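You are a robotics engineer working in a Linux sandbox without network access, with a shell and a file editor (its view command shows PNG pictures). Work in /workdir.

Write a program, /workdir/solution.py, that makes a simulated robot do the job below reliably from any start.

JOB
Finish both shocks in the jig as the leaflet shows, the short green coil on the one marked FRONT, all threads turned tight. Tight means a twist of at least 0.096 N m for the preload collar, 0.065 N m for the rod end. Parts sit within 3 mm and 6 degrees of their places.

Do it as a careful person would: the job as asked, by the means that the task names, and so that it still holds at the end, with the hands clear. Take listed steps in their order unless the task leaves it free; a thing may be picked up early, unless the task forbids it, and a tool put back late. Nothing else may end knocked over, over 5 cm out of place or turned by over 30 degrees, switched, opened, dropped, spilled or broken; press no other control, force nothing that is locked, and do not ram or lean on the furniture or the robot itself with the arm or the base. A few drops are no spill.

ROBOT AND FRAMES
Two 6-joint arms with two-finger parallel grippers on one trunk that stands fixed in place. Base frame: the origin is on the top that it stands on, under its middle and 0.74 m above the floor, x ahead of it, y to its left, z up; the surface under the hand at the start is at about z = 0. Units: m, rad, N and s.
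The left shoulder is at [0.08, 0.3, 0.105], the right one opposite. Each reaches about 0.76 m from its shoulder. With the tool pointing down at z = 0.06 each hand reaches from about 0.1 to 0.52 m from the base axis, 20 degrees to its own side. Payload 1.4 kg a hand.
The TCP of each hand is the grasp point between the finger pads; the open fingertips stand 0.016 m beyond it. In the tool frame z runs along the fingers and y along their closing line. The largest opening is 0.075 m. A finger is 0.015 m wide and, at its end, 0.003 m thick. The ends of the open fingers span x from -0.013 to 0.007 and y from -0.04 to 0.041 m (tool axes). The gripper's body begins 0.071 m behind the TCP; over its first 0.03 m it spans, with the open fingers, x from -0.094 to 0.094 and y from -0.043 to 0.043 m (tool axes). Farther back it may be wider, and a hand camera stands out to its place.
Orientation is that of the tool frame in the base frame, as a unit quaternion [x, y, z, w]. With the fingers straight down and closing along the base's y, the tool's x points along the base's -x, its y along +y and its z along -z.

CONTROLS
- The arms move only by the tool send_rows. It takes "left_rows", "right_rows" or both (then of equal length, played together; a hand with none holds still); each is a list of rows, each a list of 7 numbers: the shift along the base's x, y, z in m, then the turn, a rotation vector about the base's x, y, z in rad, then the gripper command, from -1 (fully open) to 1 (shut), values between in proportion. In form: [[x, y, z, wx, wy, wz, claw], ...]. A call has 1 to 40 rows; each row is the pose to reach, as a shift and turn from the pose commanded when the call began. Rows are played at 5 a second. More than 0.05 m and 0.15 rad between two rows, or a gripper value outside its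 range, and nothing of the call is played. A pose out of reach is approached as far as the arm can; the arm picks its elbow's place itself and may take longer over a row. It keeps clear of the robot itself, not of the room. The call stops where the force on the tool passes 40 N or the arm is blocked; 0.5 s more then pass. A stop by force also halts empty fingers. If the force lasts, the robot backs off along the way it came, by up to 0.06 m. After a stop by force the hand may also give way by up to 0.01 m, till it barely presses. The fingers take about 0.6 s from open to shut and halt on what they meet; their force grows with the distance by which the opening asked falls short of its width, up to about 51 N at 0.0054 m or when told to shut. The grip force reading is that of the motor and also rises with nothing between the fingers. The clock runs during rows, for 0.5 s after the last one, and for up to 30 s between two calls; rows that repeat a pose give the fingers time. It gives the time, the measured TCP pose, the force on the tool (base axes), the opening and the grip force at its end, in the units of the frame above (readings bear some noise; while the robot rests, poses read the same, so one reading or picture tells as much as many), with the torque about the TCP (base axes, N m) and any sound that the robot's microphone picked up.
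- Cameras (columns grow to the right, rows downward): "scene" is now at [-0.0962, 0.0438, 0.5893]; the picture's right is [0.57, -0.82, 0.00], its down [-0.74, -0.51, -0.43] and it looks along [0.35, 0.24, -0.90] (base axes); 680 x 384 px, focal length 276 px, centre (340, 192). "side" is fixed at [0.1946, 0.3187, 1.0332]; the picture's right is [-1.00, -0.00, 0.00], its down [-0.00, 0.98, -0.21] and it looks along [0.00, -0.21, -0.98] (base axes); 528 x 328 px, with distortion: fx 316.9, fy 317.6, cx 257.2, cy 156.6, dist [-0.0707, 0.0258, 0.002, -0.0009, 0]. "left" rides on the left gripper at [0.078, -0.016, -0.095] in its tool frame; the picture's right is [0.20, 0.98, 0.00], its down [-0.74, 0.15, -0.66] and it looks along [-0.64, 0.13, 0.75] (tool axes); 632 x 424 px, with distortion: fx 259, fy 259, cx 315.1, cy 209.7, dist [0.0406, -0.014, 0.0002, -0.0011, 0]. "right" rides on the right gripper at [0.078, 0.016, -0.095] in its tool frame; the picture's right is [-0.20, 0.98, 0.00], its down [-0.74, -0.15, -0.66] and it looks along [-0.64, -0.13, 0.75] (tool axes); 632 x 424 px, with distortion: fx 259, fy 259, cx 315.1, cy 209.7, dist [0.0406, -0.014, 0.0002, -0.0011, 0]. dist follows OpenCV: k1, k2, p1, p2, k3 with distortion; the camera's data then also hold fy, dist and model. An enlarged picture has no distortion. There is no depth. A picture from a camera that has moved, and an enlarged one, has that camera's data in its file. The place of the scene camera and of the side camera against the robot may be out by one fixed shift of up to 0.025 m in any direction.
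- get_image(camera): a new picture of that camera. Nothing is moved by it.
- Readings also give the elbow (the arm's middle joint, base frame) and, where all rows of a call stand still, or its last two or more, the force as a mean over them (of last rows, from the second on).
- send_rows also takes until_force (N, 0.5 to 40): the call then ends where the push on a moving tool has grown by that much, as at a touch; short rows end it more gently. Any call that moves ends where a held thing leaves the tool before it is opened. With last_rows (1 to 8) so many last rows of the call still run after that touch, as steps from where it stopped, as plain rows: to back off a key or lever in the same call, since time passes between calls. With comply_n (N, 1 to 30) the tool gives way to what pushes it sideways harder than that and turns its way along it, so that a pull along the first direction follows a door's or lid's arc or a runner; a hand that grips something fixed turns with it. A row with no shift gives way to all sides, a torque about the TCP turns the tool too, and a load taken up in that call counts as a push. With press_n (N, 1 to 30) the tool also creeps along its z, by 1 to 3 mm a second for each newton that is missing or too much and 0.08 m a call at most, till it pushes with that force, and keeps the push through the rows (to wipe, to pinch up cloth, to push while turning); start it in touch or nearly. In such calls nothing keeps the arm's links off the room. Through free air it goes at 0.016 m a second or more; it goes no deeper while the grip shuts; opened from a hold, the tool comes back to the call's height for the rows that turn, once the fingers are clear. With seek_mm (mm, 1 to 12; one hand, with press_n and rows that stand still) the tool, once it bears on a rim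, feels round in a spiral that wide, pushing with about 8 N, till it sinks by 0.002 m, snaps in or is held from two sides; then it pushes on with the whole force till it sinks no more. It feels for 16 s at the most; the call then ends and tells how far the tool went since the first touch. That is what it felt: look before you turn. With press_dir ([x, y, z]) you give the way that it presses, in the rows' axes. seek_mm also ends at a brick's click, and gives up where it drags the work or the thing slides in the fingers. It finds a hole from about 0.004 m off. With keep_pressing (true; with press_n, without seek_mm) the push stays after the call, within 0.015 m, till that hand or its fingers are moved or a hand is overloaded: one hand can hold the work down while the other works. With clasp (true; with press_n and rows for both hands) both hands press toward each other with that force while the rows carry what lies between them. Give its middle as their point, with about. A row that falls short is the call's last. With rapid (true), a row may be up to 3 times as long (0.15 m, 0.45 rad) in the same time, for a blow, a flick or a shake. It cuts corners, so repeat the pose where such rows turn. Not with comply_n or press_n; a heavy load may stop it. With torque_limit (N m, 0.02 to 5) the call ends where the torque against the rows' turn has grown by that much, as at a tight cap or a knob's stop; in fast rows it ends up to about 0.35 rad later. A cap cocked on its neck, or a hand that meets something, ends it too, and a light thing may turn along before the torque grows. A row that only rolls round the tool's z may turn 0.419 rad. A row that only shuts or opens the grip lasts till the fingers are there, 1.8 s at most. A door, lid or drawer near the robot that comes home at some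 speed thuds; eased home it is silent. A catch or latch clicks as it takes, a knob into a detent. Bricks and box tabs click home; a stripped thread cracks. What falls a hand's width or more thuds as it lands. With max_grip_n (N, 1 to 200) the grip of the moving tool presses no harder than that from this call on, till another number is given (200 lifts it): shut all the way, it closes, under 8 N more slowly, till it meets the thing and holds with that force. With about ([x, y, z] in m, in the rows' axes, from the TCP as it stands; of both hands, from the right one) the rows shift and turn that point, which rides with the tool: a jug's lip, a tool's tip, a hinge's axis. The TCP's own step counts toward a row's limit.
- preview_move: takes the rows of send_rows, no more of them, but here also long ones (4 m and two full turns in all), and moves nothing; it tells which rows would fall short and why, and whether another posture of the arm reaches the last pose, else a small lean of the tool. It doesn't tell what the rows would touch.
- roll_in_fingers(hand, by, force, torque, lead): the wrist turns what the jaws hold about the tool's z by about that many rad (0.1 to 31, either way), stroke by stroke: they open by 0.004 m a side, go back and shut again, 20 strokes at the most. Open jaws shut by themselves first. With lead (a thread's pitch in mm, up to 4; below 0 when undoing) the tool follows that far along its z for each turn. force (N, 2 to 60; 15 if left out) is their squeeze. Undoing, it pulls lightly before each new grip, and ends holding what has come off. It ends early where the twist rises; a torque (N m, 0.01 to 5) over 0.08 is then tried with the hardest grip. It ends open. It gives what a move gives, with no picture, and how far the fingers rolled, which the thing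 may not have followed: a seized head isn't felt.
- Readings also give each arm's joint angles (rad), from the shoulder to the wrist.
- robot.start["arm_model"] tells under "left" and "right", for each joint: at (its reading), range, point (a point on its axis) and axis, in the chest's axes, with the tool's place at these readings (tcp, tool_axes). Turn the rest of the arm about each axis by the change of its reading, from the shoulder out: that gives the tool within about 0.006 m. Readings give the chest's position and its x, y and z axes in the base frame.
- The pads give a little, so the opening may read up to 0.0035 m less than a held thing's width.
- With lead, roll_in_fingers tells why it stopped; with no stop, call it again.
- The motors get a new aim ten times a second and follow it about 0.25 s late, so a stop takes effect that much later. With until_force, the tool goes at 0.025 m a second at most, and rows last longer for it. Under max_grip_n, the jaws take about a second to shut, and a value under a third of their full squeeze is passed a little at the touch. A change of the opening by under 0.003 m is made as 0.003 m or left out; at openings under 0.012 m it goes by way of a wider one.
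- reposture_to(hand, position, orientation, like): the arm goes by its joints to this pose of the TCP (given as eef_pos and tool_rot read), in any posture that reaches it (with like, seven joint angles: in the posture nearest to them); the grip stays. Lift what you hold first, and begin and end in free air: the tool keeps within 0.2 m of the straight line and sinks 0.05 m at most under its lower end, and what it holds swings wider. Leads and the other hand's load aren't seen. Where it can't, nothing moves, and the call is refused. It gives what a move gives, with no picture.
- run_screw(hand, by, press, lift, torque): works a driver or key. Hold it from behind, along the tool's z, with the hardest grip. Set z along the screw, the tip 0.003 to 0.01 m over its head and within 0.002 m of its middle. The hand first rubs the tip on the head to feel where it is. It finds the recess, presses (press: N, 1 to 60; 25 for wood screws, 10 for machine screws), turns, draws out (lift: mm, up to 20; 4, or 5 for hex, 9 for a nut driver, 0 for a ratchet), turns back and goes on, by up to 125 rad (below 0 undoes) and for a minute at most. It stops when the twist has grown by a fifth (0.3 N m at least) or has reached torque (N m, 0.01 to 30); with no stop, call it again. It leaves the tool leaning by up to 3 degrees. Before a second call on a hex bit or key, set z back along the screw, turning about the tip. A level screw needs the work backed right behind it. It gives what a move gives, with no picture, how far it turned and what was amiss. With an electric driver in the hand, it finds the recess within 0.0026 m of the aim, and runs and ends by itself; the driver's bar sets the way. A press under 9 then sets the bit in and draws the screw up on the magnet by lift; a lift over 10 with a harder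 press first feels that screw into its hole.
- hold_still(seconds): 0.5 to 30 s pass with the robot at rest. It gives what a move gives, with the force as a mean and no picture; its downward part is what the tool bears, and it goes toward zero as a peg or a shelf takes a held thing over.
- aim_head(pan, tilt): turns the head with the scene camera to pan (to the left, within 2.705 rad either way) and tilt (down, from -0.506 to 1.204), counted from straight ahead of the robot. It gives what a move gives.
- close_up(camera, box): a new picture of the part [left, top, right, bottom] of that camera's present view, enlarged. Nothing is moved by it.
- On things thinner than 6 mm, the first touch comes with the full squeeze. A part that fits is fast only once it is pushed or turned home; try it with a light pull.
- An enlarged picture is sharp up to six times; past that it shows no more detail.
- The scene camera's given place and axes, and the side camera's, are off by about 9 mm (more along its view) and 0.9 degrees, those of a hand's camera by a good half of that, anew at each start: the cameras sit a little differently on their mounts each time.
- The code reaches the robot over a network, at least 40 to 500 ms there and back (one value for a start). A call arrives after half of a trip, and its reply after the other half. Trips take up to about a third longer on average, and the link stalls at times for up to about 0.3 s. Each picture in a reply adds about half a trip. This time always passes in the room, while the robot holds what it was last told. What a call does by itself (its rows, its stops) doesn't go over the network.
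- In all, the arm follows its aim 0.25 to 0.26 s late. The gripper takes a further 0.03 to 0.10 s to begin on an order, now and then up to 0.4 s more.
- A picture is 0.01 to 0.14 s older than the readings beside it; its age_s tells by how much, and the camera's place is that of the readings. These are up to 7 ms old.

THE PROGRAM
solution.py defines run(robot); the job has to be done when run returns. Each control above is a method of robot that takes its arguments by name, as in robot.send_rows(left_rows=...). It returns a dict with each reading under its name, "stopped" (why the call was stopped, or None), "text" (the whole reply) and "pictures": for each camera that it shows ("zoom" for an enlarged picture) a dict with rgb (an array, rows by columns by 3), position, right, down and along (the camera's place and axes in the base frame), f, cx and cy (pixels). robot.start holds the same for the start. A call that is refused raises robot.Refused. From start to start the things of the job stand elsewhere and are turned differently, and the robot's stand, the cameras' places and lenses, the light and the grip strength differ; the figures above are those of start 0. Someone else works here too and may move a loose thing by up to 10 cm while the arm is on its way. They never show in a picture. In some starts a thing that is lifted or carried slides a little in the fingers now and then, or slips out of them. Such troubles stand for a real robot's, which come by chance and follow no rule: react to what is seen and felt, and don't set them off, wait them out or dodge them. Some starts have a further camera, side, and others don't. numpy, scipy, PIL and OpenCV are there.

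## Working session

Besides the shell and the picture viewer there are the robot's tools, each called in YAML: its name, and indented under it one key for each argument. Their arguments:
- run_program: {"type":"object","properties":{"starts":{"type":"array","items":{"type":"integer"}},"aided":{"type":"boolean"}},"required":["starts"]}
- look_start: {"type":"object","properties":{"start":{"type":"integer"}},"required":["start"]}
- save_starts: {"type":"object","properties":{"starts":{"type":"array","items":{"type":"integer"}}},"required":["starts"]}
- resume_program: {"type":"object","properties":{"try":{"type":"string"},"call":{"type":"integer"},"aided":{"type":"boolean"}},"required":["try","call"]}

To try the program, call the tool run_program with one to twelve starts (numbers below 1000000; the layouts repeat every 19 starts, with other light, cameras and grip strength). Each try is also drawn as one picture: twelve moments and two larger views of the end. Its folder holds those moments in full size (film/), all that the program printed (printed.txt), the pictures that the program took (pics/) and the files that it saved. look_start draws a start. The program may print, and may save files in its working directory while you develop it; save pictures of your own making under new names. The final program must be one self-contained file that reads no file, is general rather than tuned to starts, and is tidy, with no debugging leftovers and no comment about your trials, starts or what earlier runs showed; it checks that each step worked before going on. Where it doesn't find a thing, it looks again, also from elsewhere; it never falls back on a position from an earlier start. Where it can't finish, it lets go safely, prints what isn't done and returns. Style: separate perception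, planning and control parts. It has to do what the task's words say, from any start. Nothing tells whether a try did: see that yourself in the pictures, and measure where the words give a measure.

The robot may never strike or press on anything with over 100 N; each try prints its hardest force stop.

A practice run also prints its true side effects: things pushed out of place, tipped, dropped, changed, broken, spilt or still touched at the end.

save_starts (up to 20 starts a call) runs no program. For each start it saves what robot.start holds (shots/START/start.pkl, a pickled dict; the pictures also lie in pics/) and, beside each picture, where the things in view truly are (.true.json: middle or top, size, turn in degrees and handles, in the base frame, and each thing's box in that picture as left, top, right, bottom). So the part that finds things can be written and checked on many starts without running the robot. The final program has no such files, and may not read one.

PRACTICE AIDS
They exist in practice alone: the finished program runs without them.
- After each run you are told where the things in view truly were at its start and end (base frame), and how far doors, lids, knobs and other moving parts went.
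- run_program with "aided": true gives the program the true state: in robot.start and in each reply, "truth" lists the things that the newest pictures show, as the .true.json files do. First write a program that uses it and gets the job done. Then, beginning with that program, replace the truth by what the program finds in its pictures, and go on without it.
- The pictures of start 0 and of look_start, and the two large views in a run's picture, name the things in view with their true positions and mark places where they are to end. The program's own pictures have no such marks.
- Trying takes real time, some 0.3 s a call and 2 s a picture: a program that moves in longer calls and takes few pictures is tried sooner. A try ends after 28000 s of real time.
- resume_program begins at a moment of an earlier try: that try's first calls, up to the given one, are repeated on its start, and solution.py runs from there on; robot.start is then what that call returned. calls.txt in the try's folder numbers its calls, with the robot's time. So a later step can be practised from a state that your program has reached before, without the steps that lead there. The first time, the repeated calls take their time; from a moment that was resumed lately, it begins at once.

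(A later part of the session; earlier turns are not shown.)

```bash
cd /workdir && cat src/f_plan.py src/g_task.py
```

```text
# =============================================================================
# Planning: clearance and free paths
# =============================================================================


class Setback(Exception):
    """A step did not work out; it may be tried again."""


class Obstacle:
    """A box, or with two half sizes a cylinder about its z axis. Its doubt is how far off it may be."""

    def __init__(self, pose, half, owner=None, doubt=0.0):
        self.pose, self.half, self.owner, self.doubt = pose, np.array(half, float), owner, doubt

    def distance(self, points):
        local = np.abs((points - self.pose[:3, 3]) @ self.pose[:3, :3])
        if len(self.half) == 2:
            local = np.stack([np.hypot(local[..., 0], local[..., 1]), local[..., 2]], -1)
        beyond = local - self.half
        return np.sqrt((np.maximum(beyond, 0) ** 2).sum(-1)) + np.minimum(beyond.max(-1), 0) - self.doubt


def upright(frame, half, bottom, top, owner=None, doubt=0.0):
    """An obstacle along the z axis of frame; half is a radius, or the half sizes in x and y."""
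    return Obstacle(frame @ make_pose((0, 0, (bottom + top) / 2)), np.r_[half, (top - bottom) / 2], owner, doubt)


def beam(start, end, radius):
    return upright(make_pose(start, swing(Z + 1e-6 * X, end - start)), radius, -radius, norm(end - start) + radius)


def finger_balls():
    """Balls (x, y, z, radius) that fill one finger, with y counted from its pad."""
    balls = []
    for z, back in ((14.5, -6), (11, -9), (7, -13), (2, -17), (-4, -23), (-11, -29), (-20, -37), (-31, -47),
                    (-44, -66), (-58, -102)):
        inner, outer = (np.interp(-z, -FINGER_SECTIONS[:, 0], FINGER_SECTIONS[:, k]) for k in (3, 4))
        radius = (outer - inner) / 2
        for x in np.linspace(back + radius, 7 - radius, min(6, int((7 - back) / radius / 1.5))):
            balls.append((x, inner + radius, z, radius))
    return MM * np.array(balls)


FINGER_BALLS = finger_balls()
BODY_BALLS = MM * np.array(
    [(x, y, -82, 13) for x in (-82, -58, -33, -9) for y in (-32, -16, 0, 16, 32)]
    + [(-44, 0, z, 34) for z in (-110, -135, -160)] + [(-82, 0, -104, 19)]
    + [(x, 0, -127, 14) for x in (0, 20, 40, 60)] + [(93, y, -117, 20) for y in (-16, 16)])
LINK_RADII = (0.05, 0.06, 0.045)


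def hand_balls(gap):
    finger = FINGER_BALLS + (0, gap / 2, 0, 0)
    return np.vstack([finger, finger * (1, -1, 1, 1), BODY_BALLS])


def part_balls(kind, pose):
    """Balls along the wall of a part that has this pose."""
    radius = 4 * MM
    angles = np.arange(8) * np.pi / 4
    centres = [((kind.radius - radius) * np.cos(a), (kind.radius - radius) * np.sin(a), z) for a in angles
               for z in np.linspace(radius, kind.height - radius, 1 + int(kind.height / (13 * MM)))]
    return np.c_[transform(pose, centres), np.full(len(centres), radius)]


class Space:
    """The room that one arm has among the obstacles, with its hand made of the given balls."""

    def __init__(self, kinematics, obstacles, balls):
        self.kinematics, self.obstacles, self.balls = kinematics, obstacles, balls
        self.own_base = upright(make_pose(kinematics.base * (1, 1, 0)), 0.05, 0, 0.14)

    def clearance(self, q):
        """The least distance to anything, up to 5 cm, for each of a stack of joint angles."""
        tool, joints, axes = self.kinematics.links(q)
        hand = self.balls[:, :3] @ tool[:, :3, :3].transpose(0, 2, 1) + tool[:, None, :3, 3]
        links = [np.linspace(joints[:, i + 1], joints[:, i + 2], 5, axis=1)[:, 1:] for i in range(3)]
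        motor = joints[:, 4:5] - 0.065 * axes[:, 4:5]
        points = np.concatenate([hand, *links, motor], axis=1)
        radii = np.r_[self.balls[:, 3], np.repeat(LINK_RADII, 4), 0.042]
        upper_arm = np.linalg.norm(hand[:, -len(BODY_BALLS):, None] - links[0][:, None], axis=-1).min(-1) - 0.035
        above_table = points[..., 2] - radii
        above_table[:, :len(self.balls)] *= np.where(self.balls[:, 2] > 0, 5, 1)  # fingertips may come close
        least = np.min([above_table.min(1),
                        (self.own_base.distance(hand) - self.balls[:, 3]).min(1),
                        (upper_arm - BODY_BALLS[:, 3]).min(1), np.full(len(q), 0.05)], axis=0)
        for obstacle in self.obstacles:
            extent = np.abs(obstacle.pose[:3, :3]) @ obstacle.half[[0, -2, -1]] + obstacle.doubt
            reach = extent + (radii + np.maximum(least, 0)[:, None])[..., None]
            rows, columns = np.nonzero((np.abs(points - obstacle.pose[:3, 3]) < reach).all(-1))
            np.minimum.at(least, rows, obstacle.distance(points[rows, columns]) - radii[columns])
        return least

    def is_free(self, corners, allowed):
        path = np.vstack([np.linspace(a, b, 2 + int(np.abs(b - a).max() / 0.03)) for a, b in zip(corners, corners[1:])])
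        return all((self.clearance(part) >= allowed(part)).all() for part in (path[::5], path))

    def route(self, start, goal, wanted=22 * MM):
        """The corners of a free path in joint space; near its ends it may be as tight as they are."""
        at_ends = self.clearance(np.array([start, goal])) - 2 * MM

        def allowed(path):
            away = np.abs(path[:, None] - (start, goal)).max(-1)
            return np.minimum((at_ends + 0.04 * away).min(1), wanted)

        if self.is_free([start, goal], allowed):
            return [goal]
        random = np.random.default_rng(0)
        for scatter in (0.1, 0.3, 0.6):
            routes = []
            for _ in range(60):
                shares = [(0, 1), (0,), (1,), (0.5,), (0, 0.5, 1)][random.integers(5)]
                lift = random.uniform(0, 0.25 + scatter, 3) * (-0.5, -0.8, 0.5)
                corners = [start + share * (goal - start) + np.r_[0, lift, 0, 0]
                           + random.normal(0, scatter * (1 if share == 0.5 else 0.3), 6) for share in shares]
                corners = np.clip(corners, self.kinematics.lower + 0.1, self.kinematics.upper - 0.1)
                if self.kinematics.margin(corners).min() > 0:
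                    routes.append(np.array([start, *corners, goal]))
            for corners in sorted(routes, key=lambda c: np.linalg.norm(np.diff(c, axis=0), axis=1).sum()):
                if self.is_free(corners, allowed):
                    return list(corners[1:])
            wanted *= 0.7
        raise Setback("no free path")


# =============================================================================
# Planning: what is known of the scene, and the choice of grips and places
# =============================================================================

HOVER = 35 * MM
FINGER_ROOM = 9 * MM
HEADINGS = np.arange(-180, 180, 10) * DEG
PARKED = np.array([0.15, -0.5, 1.65, 1.4, 0, 0])


class Part:
    """A loose part; while it is held, its pose is given in the tool's frame."""

    def __init__(self, kind, pose):
        self.kind, self.pose = kind, pose

    @property
    def centre(self):
        return transform(self.pose, self.kind.height / 2 * Z)


class Scene:
    """Where everything is believed to be."""

    def __init__(self, calibration):
        self.calibration = calibration
        self.parts, self.furniture = [], []
        self.mounted = {shock: [] for shock in SHOCKS}

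    @property
    def jig(self):
        return self.calibration.jig

    def on_axis(self, shock, height):
        return self.jig @ shock.frame @ make_pose(height * Z)

    def jig_shape(self):
        """The jig with those of its mounted parts that are good to take a bearing on."""
        return JIG + [solid for shock in SHOCKS for kind in self.mounted[shock] if kind in (COLLAR, CUP)
                      for solid in placed(kind.shape, shock.frame @ make_pose(shock.seats[kind] * Z))]

    def obstacles(self):
        found = [upright(make_pose((-0.02, 0, 0)), 0.07, 0, 0.7), *self.furniture]
        found += [upright(part.pose, part.kind.radius, 0, part.kind.height, part) for part in self.parts]
        if self.jig is not None:
            found += [upright(self.jig, (0.024, 0.072), 0, 0.024), upright(self.jig, (0.012, 0.09), 0, 0.006)]
            for shock in SHOCKS:
                frame = self.on_axis(shock, 0)
                found += [upright(frame @ make_pose(0.032 * X), (0.009, 0.009), 0, 0.022),
                          upright(frame, 0.01, 0, shock.body_top + 0.008, shock),
                          upright(frame, 0.002, 0, shock.tip, shock)]
                found += [upright(frame, kind.radius, 0, shock.seats[kind] + kind.height, shock)
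                          for kind in self.mounted[shock]]
        return found


def grip_poses(frames, pitch, reach):
    """Tool poses that grip at the origin of each frame, across its z axis, with the tips reach below it."""
    axes = frames[:, :3, :3] @ hand_axes(0, pitch)
    sine, cosine = -unit(axes[:, 2, ::2]).T
    x = (1 + 5 * sine) * MM
    z = FINGERTIP - (reach - np.maximum((7 * MM - x) * sine, (-5 * MM - x) * sine)) / np.maximum(cosine, 0.6)
    poses = frames.copy()
    poses[:, :3, :3] = axes
    poses[:, :3, 3] -= axes[:, :, 0] * x[:, None] + axes[:, :, 2] * z[:, None]
    return poses


def grip_places(part):
    """Where the part can be gripped, as (its pose, frame, spins, pitches, width, merit); angles in degrees.

    Only a grip with the merit 0 is good enough to mount the part with.
    """
    kind, pose = part.kind, part.pose
    around, from_above = np.arange(0, 360, 10), np.arange(-30, 51, 10)
    if kind is ROD_END:
        across, flat = np.r_[-140:-45:8, 52:145:8], np.pi / 2 * X * -np.sign(pose[2, 1])
        return [(pose, make_pose(EYE_HEIGHT * Z), (-90, 90), across, 14 * MM, 0),
                (pose, make_pose(6 * MM * Z), (-115, -90, -65, 65, 90, 115), across, 13 * MM, -0.3),
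                (pose, make_pose(17 * MM * Z, flat), (-115, -65, 65, 115), from_above, 22 * MM, -0.6),
                (pose, make_pose(14 * MM * Z, flat), (0, 180), from_above, 28 * MM, -0.5)]
    if kind in COILS:
        return [(end, make_pose(height * Z), around, np.arange(-90, 91, 10), 26 * MM, 0)
                for end in (pose, pose @ make_pose(kind.height * Z, np.pi * X)) if end[2, 2] > -0.7
                for height in (kind.height / 2, kind.height - 17 * MM)]
    return [(pose, make_pose((5.5 if kind is COLLAR else 6.3) * MM * Z), around, from_above, 2 * kind.radius, 0)]


def grips(part):
    """Ways to take the part from above, as (tool poses, the part's pose, width, merit)."""
    reach = (3.2 if part.kind is ROD_END else 10 if part.kind in COILS else 4) * MM
    for pose, frame, spins, pitches, width, merit in grip_places(part):
        frames = pose @ frame @ spun(np.multiply(spins, DEG))
        for pitch in pitches:
            tools = grip_poses(frames, pitch * DEG, reach)
            tools = tools[(tools[:, 2, 2] < -0.55) & (np.abs(tools[:, 2, 1]) < 0.55)]
            if len(tools):
                yield tools, pose, width, merit


def square_hold(hold):
    """The held part's frame, spun about its own axis so that its y axis follows the closing line."""
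    x = unit(np.cross(Y, hold[:3, 2]))
    return make_pose(hold[:3, 3], np.c_[x, np.cross(hold[:3, 2], x), hold[:3, 2]])


def release_height(kind, shock):
    return shock.tip - 75 * MM if kind is COLLAR else shock.seats[kind]


def resting_pose(kind, pose, share):
    """The part, turned by a share of the way from pose to how it would rest, on the table at the origin."""
    axis = pose[:3, 2]
    if abs(axis[2]) > 0.7:
        turn = swing(axis, np.sign(axis[2]) * Z)
    elif kind is ROD_END:
        turn = swing(np.sign(pose[2, 1]) * pose[:3, 1], Z + 0.14 * unit(axis * (1, 1, 0)))
    else:
        turn = swing(axis, axis * (1, 1, 0))
    rest = make_pose(turn=rotation(share * turn) @ pose[:3, :3]) @ make_pose(-kind.height / 2 * Z)
    return moved(rest, -lowest_point(kind, rest) * Z)


class Pick:
    """A planned grip on a part, and whether the part can be mounted without setting it down again."""

    def __init__(self, score, arm, part, pose, tool, width, direct):
        self.score, self.arm, self.part, self.pose = score, arm, part, pose
        self.tool, self.width, self.direct = tool, width, direct


class Strokes:
    """A plan for turning a part: the grip, the heading to come in by and the headings of a stroke."""

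    def __init__(self, arm, height, pitch, entry, headings):
        self.arm, self.height, self.pitch, self.entry, self.headings = arm, height, pitch, entry, headings
        self.sweep = headings[0] - headings[-1]


class Planner:
    """Chooses arms, grips and places by the room that they leave."""

    def __init__(self, scene, arms):
        self.scene, self.arms = scene, arms

    @staticmethod
    def parked(arm):
        return PARKED * (np.sign(arm.kinematics.base[1]), 1, 1, 1, 1, 1)

    def space(self, arm, gap, held=None, ignore=None, other_parked=True):
        other = self.arms[1 - self.arms.index(arm)]
        tool, joints, _ = other.kinematics.links(self.parked(other) if other_parked else other.joints)
        obstacles = [each for each in self.scene.obstacles() if ignore is None or each.owner is not ignore]
        obstacles += [beam(joints[i + 1], joints[i + 2], radius) for i, radius in enumerate(LINK_RADII)]
        obstacles += [upright(tool, (0.11, 0.05), -0.19, FINGERTIP), beam(joints[0] * (1, 1, 0), joints[0], 0.06)]
        balls = hand_balls(gap) if held is None else np.vstack([part_balls(held.kind, held.pose), hand_balls(gap)])
        return Space(arm.kinematics, obstacles, balls)

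    @staticmethod
    def rate(arm, space, paths):
        """Scores from 0 to 3 for tool poses stacked by path and station; negative where a path is barred."""
        joints = arm.kinematics.joints(paths)
        margin = arm.margin(joints).min(1)
        scores = np.full(len(paths), -9.0)
        usable = margin > 0.04
        if usable.any():
            room = space.clearance(joints[usable].reshape(-1, 6)).reshape(usable.sum(), -1).min(1)
            scores[usable] = np.where(room < 0, room, 1.7 * ramp(room, 0, 6 * MM) + 0.3 * ramp(room, 0, 20 * MM)
                                      + np.sqrt(ramp(margin[usable], 0.04, 0.6)))
        return scores

    def mounting(self, arm, kind, hold, shock):
        """The best score and heading for lowering a part that is held like this onto the shock."""
        heights = np.linspace(shock.tip + 14 * MM, release_height(kind, shock), 3)
        stations = np.array([self.scene.on_axis(shock, height) for height in heights])
        paths = stations @ spun(HEADINGS)[:, None] @ inverse(square_hold(hold))
        scores = self.rate(arm, self.space(arm, 2 * kind.radius + 12 * MM), paths)
        scores = np.where(scores < 0, scores, scores * (0.9 + 0.1 * np.cos(HEADINGS)))
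        return scores.max(), HEADINGS[scores.argmax()]

    def pick(self, part, shock, mountings=None, only_direct=False):
        """The best way to take the part with the shock in mind; None if there is none."""
        mountings = {} if mountings is None else mountings
        picks = []
        for (tools, pose, width, merit), arm in itertools.product(grips(part), self.arms):
            hold = inverse(tools[0]) @ pose
            key = arm, merit, *np.round(hold[::2, 2], 2), round(hold[:3, 3] @ hold[:3, 2] / (6 * MM))
            if key not in mountings:
                fit_to_mount = merit == 0 and part.kind in shock.seats
                mountings[key] = self.mounting(arm, part.kind, hold, shock)[0] if fit_to_mount else 0
            direct = mountings[key] > 2
            if direct or not only_direct:
                paths = np.stack([make_pose(lift * Z) @ tools for lift in (0, HOVER)], axis=1)
                scores = self.rate(arm, self.space(arm, width + FINGER_ROOM, ignore=part), paths)
                awkward = np.abs(tools[:, 2, 1]) + 0.9 * (np.arcsin(tools[:, 2, 0]) + 0.25) ** 2
                scores = np.where(scores < 0, -9, scores + merit + 0.5 * direct * mountings[key] - awkward)
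                picks.append(Pick(scores.max(), arm, part, pose, tools[scores.argmax()], width, direct))
        return max((pick for pick in picks if pick.score > -9), key=lambda pick: pick.score, default=None)

    def free_spots(self, room, from_jig):
        """Places on the table between the arms with at least that much room, the roomiest first."""
        grid = np.array(list(itertools.product(np.arange(0.09, 0.37, 0.015), np.arange(-0.39, 0.4, 0.015), [0.005])))
        obstacles = self.scene.obstacles() + [upright(make_pose(arm.kinematics.base), 0.11, -1, 1) for arm in self.arms]
        free = np.minimum(np.min([each.distance(grid) for each in obstacles], axis=0), room + 0.04)
        worth = np.where(free > room, 1 + free - 0.05 * np.linalg.norm(grid - 0.2 * X, axis=1), 0)
        worth[np.linalg.norm(grid - self.scene.jig[:3, 3], axis=1) < from_jig] = 0
        while worth.max() > 0:
            spot = grid[worth.argmax()]
            worth[np.linalg.norm(grid - spot, axis=1) < 0.05] = 0
            yield spot * (1, 1, 0)

    def relay(self, arm, taken, shock):
        """Where to set down the part that was taken with this tool pose, to take it again for the shock."""
        kind, mountings, best, best_score = arm.held.kind, {}, None, -1
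        space = self.space(arm, arm.gap + 12 * MM)
        for share in (1, 0.5, 0):
            resting = resting_pose(kind, taken @ arm.held.pose, share)
            standing = abs(resting[2, 2]) > 0.7
            room = max(kind.radius, 0 if standing else kind.height / 2) + 18 * MM
            for spot in itertools.islice(self.free_spots(room, 0.2 if standing and kind in COILS else 0), 12):
                tools = make_pose(spot) @ spun(HEADINGS[::2]) @ resting @ inverse(arm.held.pose)
                scores = self.rate(arm, space, np.stack([make_pose(up * Z) @ tools for up in (3 * MM, HOVER)], axis=1))
                for i in np.argsort(-scores)[:min((scores > 1.5).sum(), 1 if standing else len(tools))]:
                    pick = self.pick(Part(kind, tools[i] @ arm.held.pose), shock, mountings, only_direct=True)
                    score = scores[i] / 3 + (pick.score if pick else 0)
                    if score > best_score:
                        best, best_score = tools[i], score
                if best_score > 5:
                    break
            if best is not None:
                return best
        raise Setback(f"no room to set the {kind.name} down")

    def turning_poses(self, shock, height, pitch, headings):
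        return grip_poses(self.scene.on_axis(shock, height) @ spun(headings), pitch, 4 * MM)

    def way_in(self, shock, height, pitch, headings):
        """Tool poses, by heading and station, from above the shaft down to a grip at that height."""
        if height > shock.tip:
            stations = [(height + 22 * MM, max(pitch, 25 * DEG)), (height, pitch)]
        else:
            stations = [(shock.tip + 15 * MM, 30 * DEG), (shock.tip - 30 * MM, 10 * DEG),
                        (shock.tip - 70 * MM, pitch), (height, pitch)]
        return np.stack([self.turning_poses(shock, *station, headings) for station in stations], axis=1)

    def strokes(self, kind, shock):
        """The plan with the longest strokes for screwing the part down; None if there is no room."""
        height = shock.seats[kind] + (6.5 * MM if kind is COLLAR else EYE_HEIGHT - 2 * MM)
        headings, plans = HEADINGS[::-1], []
        for arm, pitch in itertools.product(self.arms, np.multiply((-12, -10) if kind is COLLAR else (10, 20, 30), DEG)):
            space = self.space(arm, 40 * MM)
            free = self.rate(arm, space, self.turning_poses(shock, height, pitch, headings)[:, None]) > 1.8
            way_in = self.way_in(shock, height, pitch, headings)
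            entry = self.rate(arm, space, way_in)
            for run in np.split(np.flatnonzero(free), np.flatnonzero(np.diff(np.flatnonzero(free)) > 1) + 1):
                if len(run) > 3 and entry[run].max() > 1:
                    plans.append(Strokes(arm, height, pitch, headings[run[entry[run].argmax()]], headings[run]))
        return max(plans, key=lambda plan: plan.sweep, default=None)

    def blocker(self, shock, is_possible):
        """A pick of a loose part without which is_possible() holds, or None."""
        parts = self.scene.parts
        for part in sorted(parts, key=lambda each: -each.kind.height):
            self.scene.parts = [each for each in parts if each is not part]
            helps = is_possible()
            self.scene.parts = parts
            pick = self.pick(part, shock) if helps else None
            if pick:
                return pick
        return None
```

```bash
cd /workdir && cat src/h_arm.py src/i_job.py
```

```text
# =============================================================================
# Control: one arm
# =============================================================================

FRICTION_LAG = np.array([4.0, 4.5, 4.5, 6.0, 6.0, 5.0]) / 1000
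DITHER = np.array([1, -0.85, 0.7, -0.6, 0.5, -0.4, 0.3, -0.15, 0])


def camera_pose(picture):
    axes = np.c_[picture["right"], picture["down"], picture["along"]]
    return make_pose(picture["position"], Rotation.from_matrix(axes).as_matrix())


class Camera:
    """Takes enlarged pictures of chosen points."""

    def __init__(self, robot, name):
        self.robot, self.name = robot, name
        self.full = robot.start["pictures"][name]
        self.grey = table_grey(self.full["rgb"])

    def frame(self, pose, points):
        """The box of the full picture that holds the points; the whole picture without points."""
        size = np.array(self.full["rgb"].shape[1::-1])
        if points is None:
            return [0, 0, int(size[0]), int(size[1])]
        local = transform(inverse(pose), points)
        pixels = self.full["f"] * local[:, :2] / np.maximum(local[:, 2:], 0.01) + (self.full["cx"], self.full["cy"])
        low, high = np.clip(pixels.min(0), 0, size), np.clip(pixels.max(0), 0, size)
        half = size / 2 * max(((high - low) / size).max(), 1 / 6)
        middle = np.clip((low + high) / 2, half, size - half)
        return [int(value) for value in np.r_[middle - half, middle + half]]

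    def take(self, pose, points=None):
        return self.robot.close_up(camera=self.name, box=self.frame(pose, points))["pictures"]["zoom"]


def table_grey(rgb):
    """The colour of the table: the median of the picture's greyish pixels that are not dark."""
    pixels = rgb[::3, ::3].reshape(-1, 3).astype(float)
    brightness = pixels.max(1)
    greyish = (np.ptp(pixels, axis=1) <= 0.3 * brightness) & (brightness >= 0.45 * np.percentile(brightness, 90))
    return np.maximum(np.median(pixels[greyish] if greyish.any() else pixels, axis=0), 1)


class Arm:
    """Moves one arm in true joint angles and poses, allowing for its errors and its friction."""

    def __init__(self, robot, side):
        self.robot, self.side = robot, side
        self.kinematics = Kinematics(robot.start["arm_model"][side], np.round(robot.start["chest position"], 3))
        self.camera = Camera(robot, side)
        self.read(robot.start)
        self.model = HandModel(self.kinematics, inverse(self.reading) @ camera_pose(self.camera.full))
        self.command = self.reading
        self.opening = MAX_GAP
        self.held = None

    def read(self, reply):
        axes = Rotation.from_quat(reply[self.side + "_tool_rot"]).as_matrix()
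        self.reading = make_pose(reply[self.side + "_eef_pos"], axes)
        self.gap = reply[self.side + "_finger_gap"]
        self.force = np.array(reply.get(self.side + "_mean force", reply[self.side + "_ft_force"]))
        self.moment = np.array(reply[self.side + "_moment"])

    @property
    def motors(self):
        return self.kinematics.joints(self.reading)

    @property
    def joints(self):
        motors = self.motors
        return motors + self.model.offsets(motors)

    @property
    def pose(self):
        return self.kinematics.pose(self.joints)

    def to_motors(self, joints):
        return joints - self.model.offsets(joints - self.model.errors[6:12])

    def margin(self, joints):
        return self.kinematics.margin(joints - self.model.errors[6:12])

    def solve(self, poses, slack=0.0):
        joints = self.kinematics.joints(np.asarray(poses))
        if np.min(self.margin(joints)) < -slack:
            raise Setback("out of reach")
        return joints

    def send(self, motor_rows, **options):
        """Play motor angles, one row each unless a step is too long for one."""
        motor_rows = np.clip(motor_rows, self.kinematics.lower + 0.002, self.kinematics.upper - 0.002)
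        poses = [self.command]
        for goal in self.kinematics.pose(motor_rows):
            poses += straight(poses[-1], goal, 0.048, 0.148)[1:]
        for first in range(1, len(poses), 40):
            batch = poses[first:first + 40]
            rows = [[*difference(pose, self.command).tolist(), float(1 - 2 * self.opening / MAX_GAP)] for pose in batch]
            reply = self.robot.send_rows(**{self.side + "_rows": rows}, **options)
            self.read(reply)
            self.command = batch[-1]
            if reply["stopped"] or "out of reach" in reply["text"]:
                short = difference(self.command, self.reading)
                self.command = self.reading
                if reply["stopped"] or norm(short[:3]) > 10 * MM or norm(short[3:]) > 0.05:
                    raise Setback(reply["stopped"] or "out of reach")

    def rows_through(self, corners, speed=1.0):
        """Motor rows from the present command through true joint angles, easing in and out."""
        path = np.array([self.kinematics.joints(self.command)] + [self.to_motors(q) for q in corners])
        path = np.vstack([np.linspace(a, b, 12, endpoint=False) for a, b in zip(path, path[1:])] + [path[-1]])
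        poses = self.kinematics.pose(path)
        effort = np.max([np.linalg.norm(np.diff(poses[:, :3, 3], axis=0), axis=1) / 0.04,
                         np.linalg.norm(np.diff(poses[:, :3, :3], axis=0), axis=(1, 2)) / np.sqrt(2) / 0.14,
                         np.abs(np.diff(path, axis=0)).max(1) / 0.2], axis=0)
        progress = np.r_[0, np.cumsum(effort)] / speed
        count = int(progress[-1]) + 2
        pace = np.r_[0.5, np.ones(count - 2), 0.4]
        stations = np.cumsum(pace) / pace.sum() * progress[-1]
        return np.array([np.interp(stations, progress, column) for column in path.T]).T

    def travel(self, corners, speed=1.0):
        rows = self.rows_through(corners, speed)
        self.send(np.vstack([rows, rows[-1]]))

    def rows_along(self, poses):
        """Motor rows to each pose after the first, ahead by the lag that friction causes."""
        motors = np.array([self.to_motors(q) for q in self.solve(poses, slack=0.1)])
        return motors[1:] + FRICTION_LAG * np.tanh(np.diff(motors, axis=0) / 0.001)

    def follow(self, poses, **options):
        self.send(self.rows_along([self.pose, *poses]), **options)

    def line(self, *corners, step=10 * MM):
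        self.follow([pose for a, b in zip((self.pose, *corners), corners) for pose in straight(a, b, step, 0.12)[1:]])

    def settle(self, goal, tolerance=0.8 * MM, tries=3):
        """Go to a pose close by, and shake the joints free of their friction until the tool is there."""
        motors = self.to_motors(self.solve(goal, slack=0.1))
        shake = motors + 2.2 * np.outer(DITHER, FRICTION_LAG * (1, 1, -1, 1, -1, 1))
        for _ in range(tries):
            self.send(np.vstack([self.rows_along(straight(self.pose, goal, 8 * MM, 0.1))[:-1], shake]))
            error = difference(self.reading, self.command)
            self.command = moved(self.command, *(0.7 * np.clip(error, -0.006, 0.006)).reshape(2, 3))
            if norm(error[:3]) < tolerance:
                break

    def grip(self, opening, force=None):
        self.opening = opening
        self.send([self.kinematics.joints(self.command)] * 2, **({} if force is None else {"max_grip_n": force}))

    def look(self, points=None):
        """An enlarged picture of the points from this hand's camera."""
        picture = self.camera.take(self.model.camera(self.motors), points)
        self.reading = camera_pose(picture) @ inverse(self.model.nominal_mount)
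        return self.locate(View(picture, None, self.camera.grey))

    def locate(self, view):
        """Give a view that was just taken the camera's pose, and tell it what the hand hides."""
        view.pose = self.model.camera(self.motors)
        view.hidden = placed(finger_shape(self.gap) + PALM, self.pose)
        return view


# =============================================================================
# Control: moving about and looking
# =============================================================================


class Workplace:
    """Both arms in the scene: moves them round what is known, and keeps that up to date."""

    def __init__(self, robot):
        self.robot = robot
        self.arms = [Arm(robot, side) for side in ("left", "right")]
        self.calibration = Calibration([arm.model for arm in self.arms])
        self.scene = Scene(self.calibration)
        self.planner = Planner(self.scene, self.arms)

    def drive(self, arm, joints):
        if np.abs(joints - arm.joints).max() > 0.03:
            space = self.planner.space(arm, max(arm.gap, arm.opening), arm.held, other_parked=False)
            arm.travel(space.route(arm.joints, joints))

    def park(self, arm):
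        self.drive(arm, self.planner.parked(arm))

    def go(self, arm, pose):
        joints = arm.solve(pose)
        self.park(self.arms[1 - self.arms.index(arm)])
        self.drive(arm, joints)

    def take_bearing(self, arm):
        """Look at the jig to learn where the hand truly is."""
        jig = self.scene.jig
        view = arm.look(transform(jig, cube(0.075 * Z, np.array([0.025, 0.07, 0.075]))))
        held = placed(arm.held.kind.shape, arm.pose @ arm.held.pose) if arm.held else []
        fit = best_fit(fit_shape([view], self.scene.jig_shape(), jig, belief(3 * MM, 0.015), held, reaches)
                       for reaches in ((10, 6, 3, 3), (28, 18, 10, 6, 3, 3)))
        if fit.support > 0.4 and fit.count > 40:
            self.calibration.add_jig(arm.model, arm.motors, view.pose, fit)
        return fit

    def inspect(self, arm, kind, pose, doubt):
        """Fit a part that should have about this pose; None if it is not there."""
        view = arm.look(cube(Part(kind, pose).centre, 0.4 * max(kind.height, 2 * kind.radius) + 12 * MM))
        fit = fit_part(view, kind, [pose], belief(doubt, (0.1, 0.1, 1) if kind in COILS else 0.1, pose[:3, :3]),
                       placed(JIG, self.scene.jig))
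        return fit.pose if fit.support > 0.55 and fit.count > 30 else None

    def check_hold(self, arm):
        """See how the part sits in the fingers now; gives how far it has shifted."""
        if arm.gap < 5 * MM:
            raise Setback("the fingers are empty")
        kind, before = arm.held.kind, arm.held.pose
        pose = self.inspect(arm, kind, arm.pose @ before, 2 * MM)
        if pose is None:
            raise Setback(f"the {kind.name} can't be made out in the fingers")
        arm.held.pose = inverse(arm.pose) @ pose
        return norm(arm.held.pose[:3, 3] - before[:3, 3])


# =============================================================================
# Control: the steps of the job
# =============================================================================

GRIP_FORCES = {COLLAR: 30, GREEN_COIL: 20, ORANGE_COIL: 20, CUP: 35, ROD_END: 45}


def follow_part(tool, before, after):
    """The tool pose that keeps its place on a part that has moved; the part's spin does not count."""
    return moved(tool, after.centre - before.centre, swing(before.pose[:3, 2], after.pose[:3, 2]), before.centre)


class Job(Workplace):
    def take(self, pick):
        """Take a loose part as planned and lift it; gives the tool pose of the grip."""
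        arm, part, kind = pick.arm, pick.part, pick.part.kind
        planned, tool = Part(kind, pick.pose), pick.tool
        part.pose, arm.opening = pick.pose, pick.width + FINGER_ROOM
        self.go(arm, moved(tool, HOVER * Z))
        for lift in (HOVER, 12 * MM):
            arm.settle(moved(tool, lift * Z), 2 * MM, 2)
            seen = self.inspect(arm, kind, part.pose, 4 * MM)
            if seen is None:
                self.scene.parts.remove(part)
                raise Setback(f"the {kind.name} is not where it was")
            part.pose = seen
            tool = follow_part(pick.tool, planned, part)
        arm.settle(tool)
        arm.grip(0, GRIP_FORCES[kind])
        arm.held = Part(kind, inverse(arm.pose) @ part.pose)
        self.scene.parts.remove(part)
        arm.line(moved(tool, HOVER * Z), step=7 * MM)
        self.check_hold(arm)
        return tool

    def set_down(self, arm, tool):
        """Put the held part on the table with about this tool pose."""
        kind = arm.held.kind
        self.go(arm, moved(tool, HOVER * Z))
        self.check_hold(arm)
        tool = moved(tool, (1 * MM - lowest_point(kind, tool @ arm.held.pose)) * Z)
        arm.settle(moved(tool, 6 * MM * Z), 2 * MM, 2)
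        arm.line(tool, step=3 * MM)
        self.scene.parts.append(Part(kind, arm.pose @ arm.held.pose))
        arm.held = None
        arm.grip(arm.gap + 12 * MM)
        arm.line(moved(tool, HOVER * Z))

    def mount(self, arm, shock):
        """Thread the held part onto the shock and let go of it there."""
        kind = arm.held.kind
        score, heading = self.planner.mounting(arm, kind, arm.held.pose, shock)
        if score < 0:
            raise Setback(f"the {kind.name} can't be mounted as it is held")

        def tool(height, aside=(0, 0)):
            return moved(self.scene.on_axis(shock, height), (*aside, 0), heading * Z) @ inverse(square_hold(arm.held.pose))

        def level():
            return (arm.pose @ arm.held.pose)[2, 3]

        def wriggle(top, bottom, radius, rows=12):
            radii = radius * np.minimum(np.linspace(0.3, 1.3, rows), np.linspace(4, 0, rows)).clip(0, 1)
            arm.follow([tool(height, size * np.array([np.cos(1.2 * i), np.sin(1.2 * i)]))
                        for i, (height, size) in enumerate(zip(np.linspace(top, bottom, rows), radii))])

        mouth = shock.tip if kind in (CUP, ROD_END) else shock.body_top + 2 * MM
        release = release_height(kind, shock)
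        self.go(arm, tool(shock.tip + 14 * MM))
        self.take_bearing(arm)
        self.check_hold(arm)
        arm.line(tool(shock.tip + 10 * MM))
        for ahead in np.array([0, 0, 1.3, -1.3, 2.6, -2.6]) * MM:
            aside = ahead * np.array([np.cos(heading), np.sin(heading)])
            arm.settle(tool(mouth + 5 * MM), 2 * MM, 2)
            self.take_bearing(arm)
            self.check_hold(arm)
            arm.settle(tool(mouth + 4 * MM, aside))
            arm.line(tool(mouth - 4.5 * MM, aside), step=2 * MM)
            for radius in (1 * MM, 2.2 * MM):
                if level() > mouth - 3 * MM:
                    wriggle(mouth - 4 * MM, mouth - 6 * MM, radius, 18)
            if level() < mouth - 2.5 * MM:
                break
            arm.line(tool(mouth + 5 * MM), step=3 * MM)
        else:
            raise Setback(f"the {kind.name} does not go on")
        wriggle(level(), release, 0.7 * MM)
        arm.held = None
        arm.grip(arm.gap + 12 * MM)
        self.scene.mounted[shock].append(kind)
        arm.line(moved(arm.pose, (shock.tip + 14 * MM - release) * Z))

    def tighten(self, kind, shock, plan):
        """Screw the part down stroke by stroke until it takes more than the twist that is asked."""
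        arm, planner = plan.arm, self.planner

        def poses(first, last):
            headings = np.linspace(first, last, 2 + int(abs(last - first) / 0.135))
            return planner.turning_poses(shock, plan.height, plan.pitch, headings)

        def way_in():
            return planner.way_in(shock, plan.height, plan.pitch, [plan.entry])[0]

        first, last = plan.headings[[0, -1]]
        arm.opening = opening = 2 * kind.radius + 10 * MM
        self.go(arm, way_in()[0])
        self.take_bearing(arm)
        arm.settle(way_in()[0], 2 * MM, 2)
        arm.line(*way_in()[1:])
        arm.follow(poses(plan.entry, first))
        tight = False
        for stroke in range(int(14 * np.pi / plan.sweep) + 1):
            if stroke % 5 == 0:
                self.take_bearing(arm)
                arm.settle(poses(first, last)[0], 1.2 * MM, 2)
            arm.grip(0, 30)
            try:
                arm.follow(poses(first, last)[1:])
                tight, at = arm.moment[2] > 0.2, last
            except Setback:
                at = min(plan.headings, key=lambda heading: norm(difference(poses(heading, heading)[0], arm.pose)[3:]))
            arm.grip(opening)
            arm.follow(poses(at, plan.entry if tight else first))
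            if tight:
                break
        else:
            arm.follow(poses(first, plan.entry))
        arm.line(*way_in()[::-1])
        if not tight:
            raise Setback(f"the {kind.name} does not come tight")

    def fit(self, kind, shock):
        """Bring a part of this kind onto the shock, by way of the table where the first grip won't do."""
        while kind not in self.scene.mounted[shock]:
            picks = [self.planner.pick(part, shock) for part in self.scene.parts if part.kind is kind]
            pick = max(filter(None, picks), key=lambda each: each.score)
            taken = self.take(pick)
            if pick.direct:
                self.mount(pick.arm, shock)
            else:
                self.set_down(pick.arm, self.planner.relay(pick.arm, taken, shock))
```

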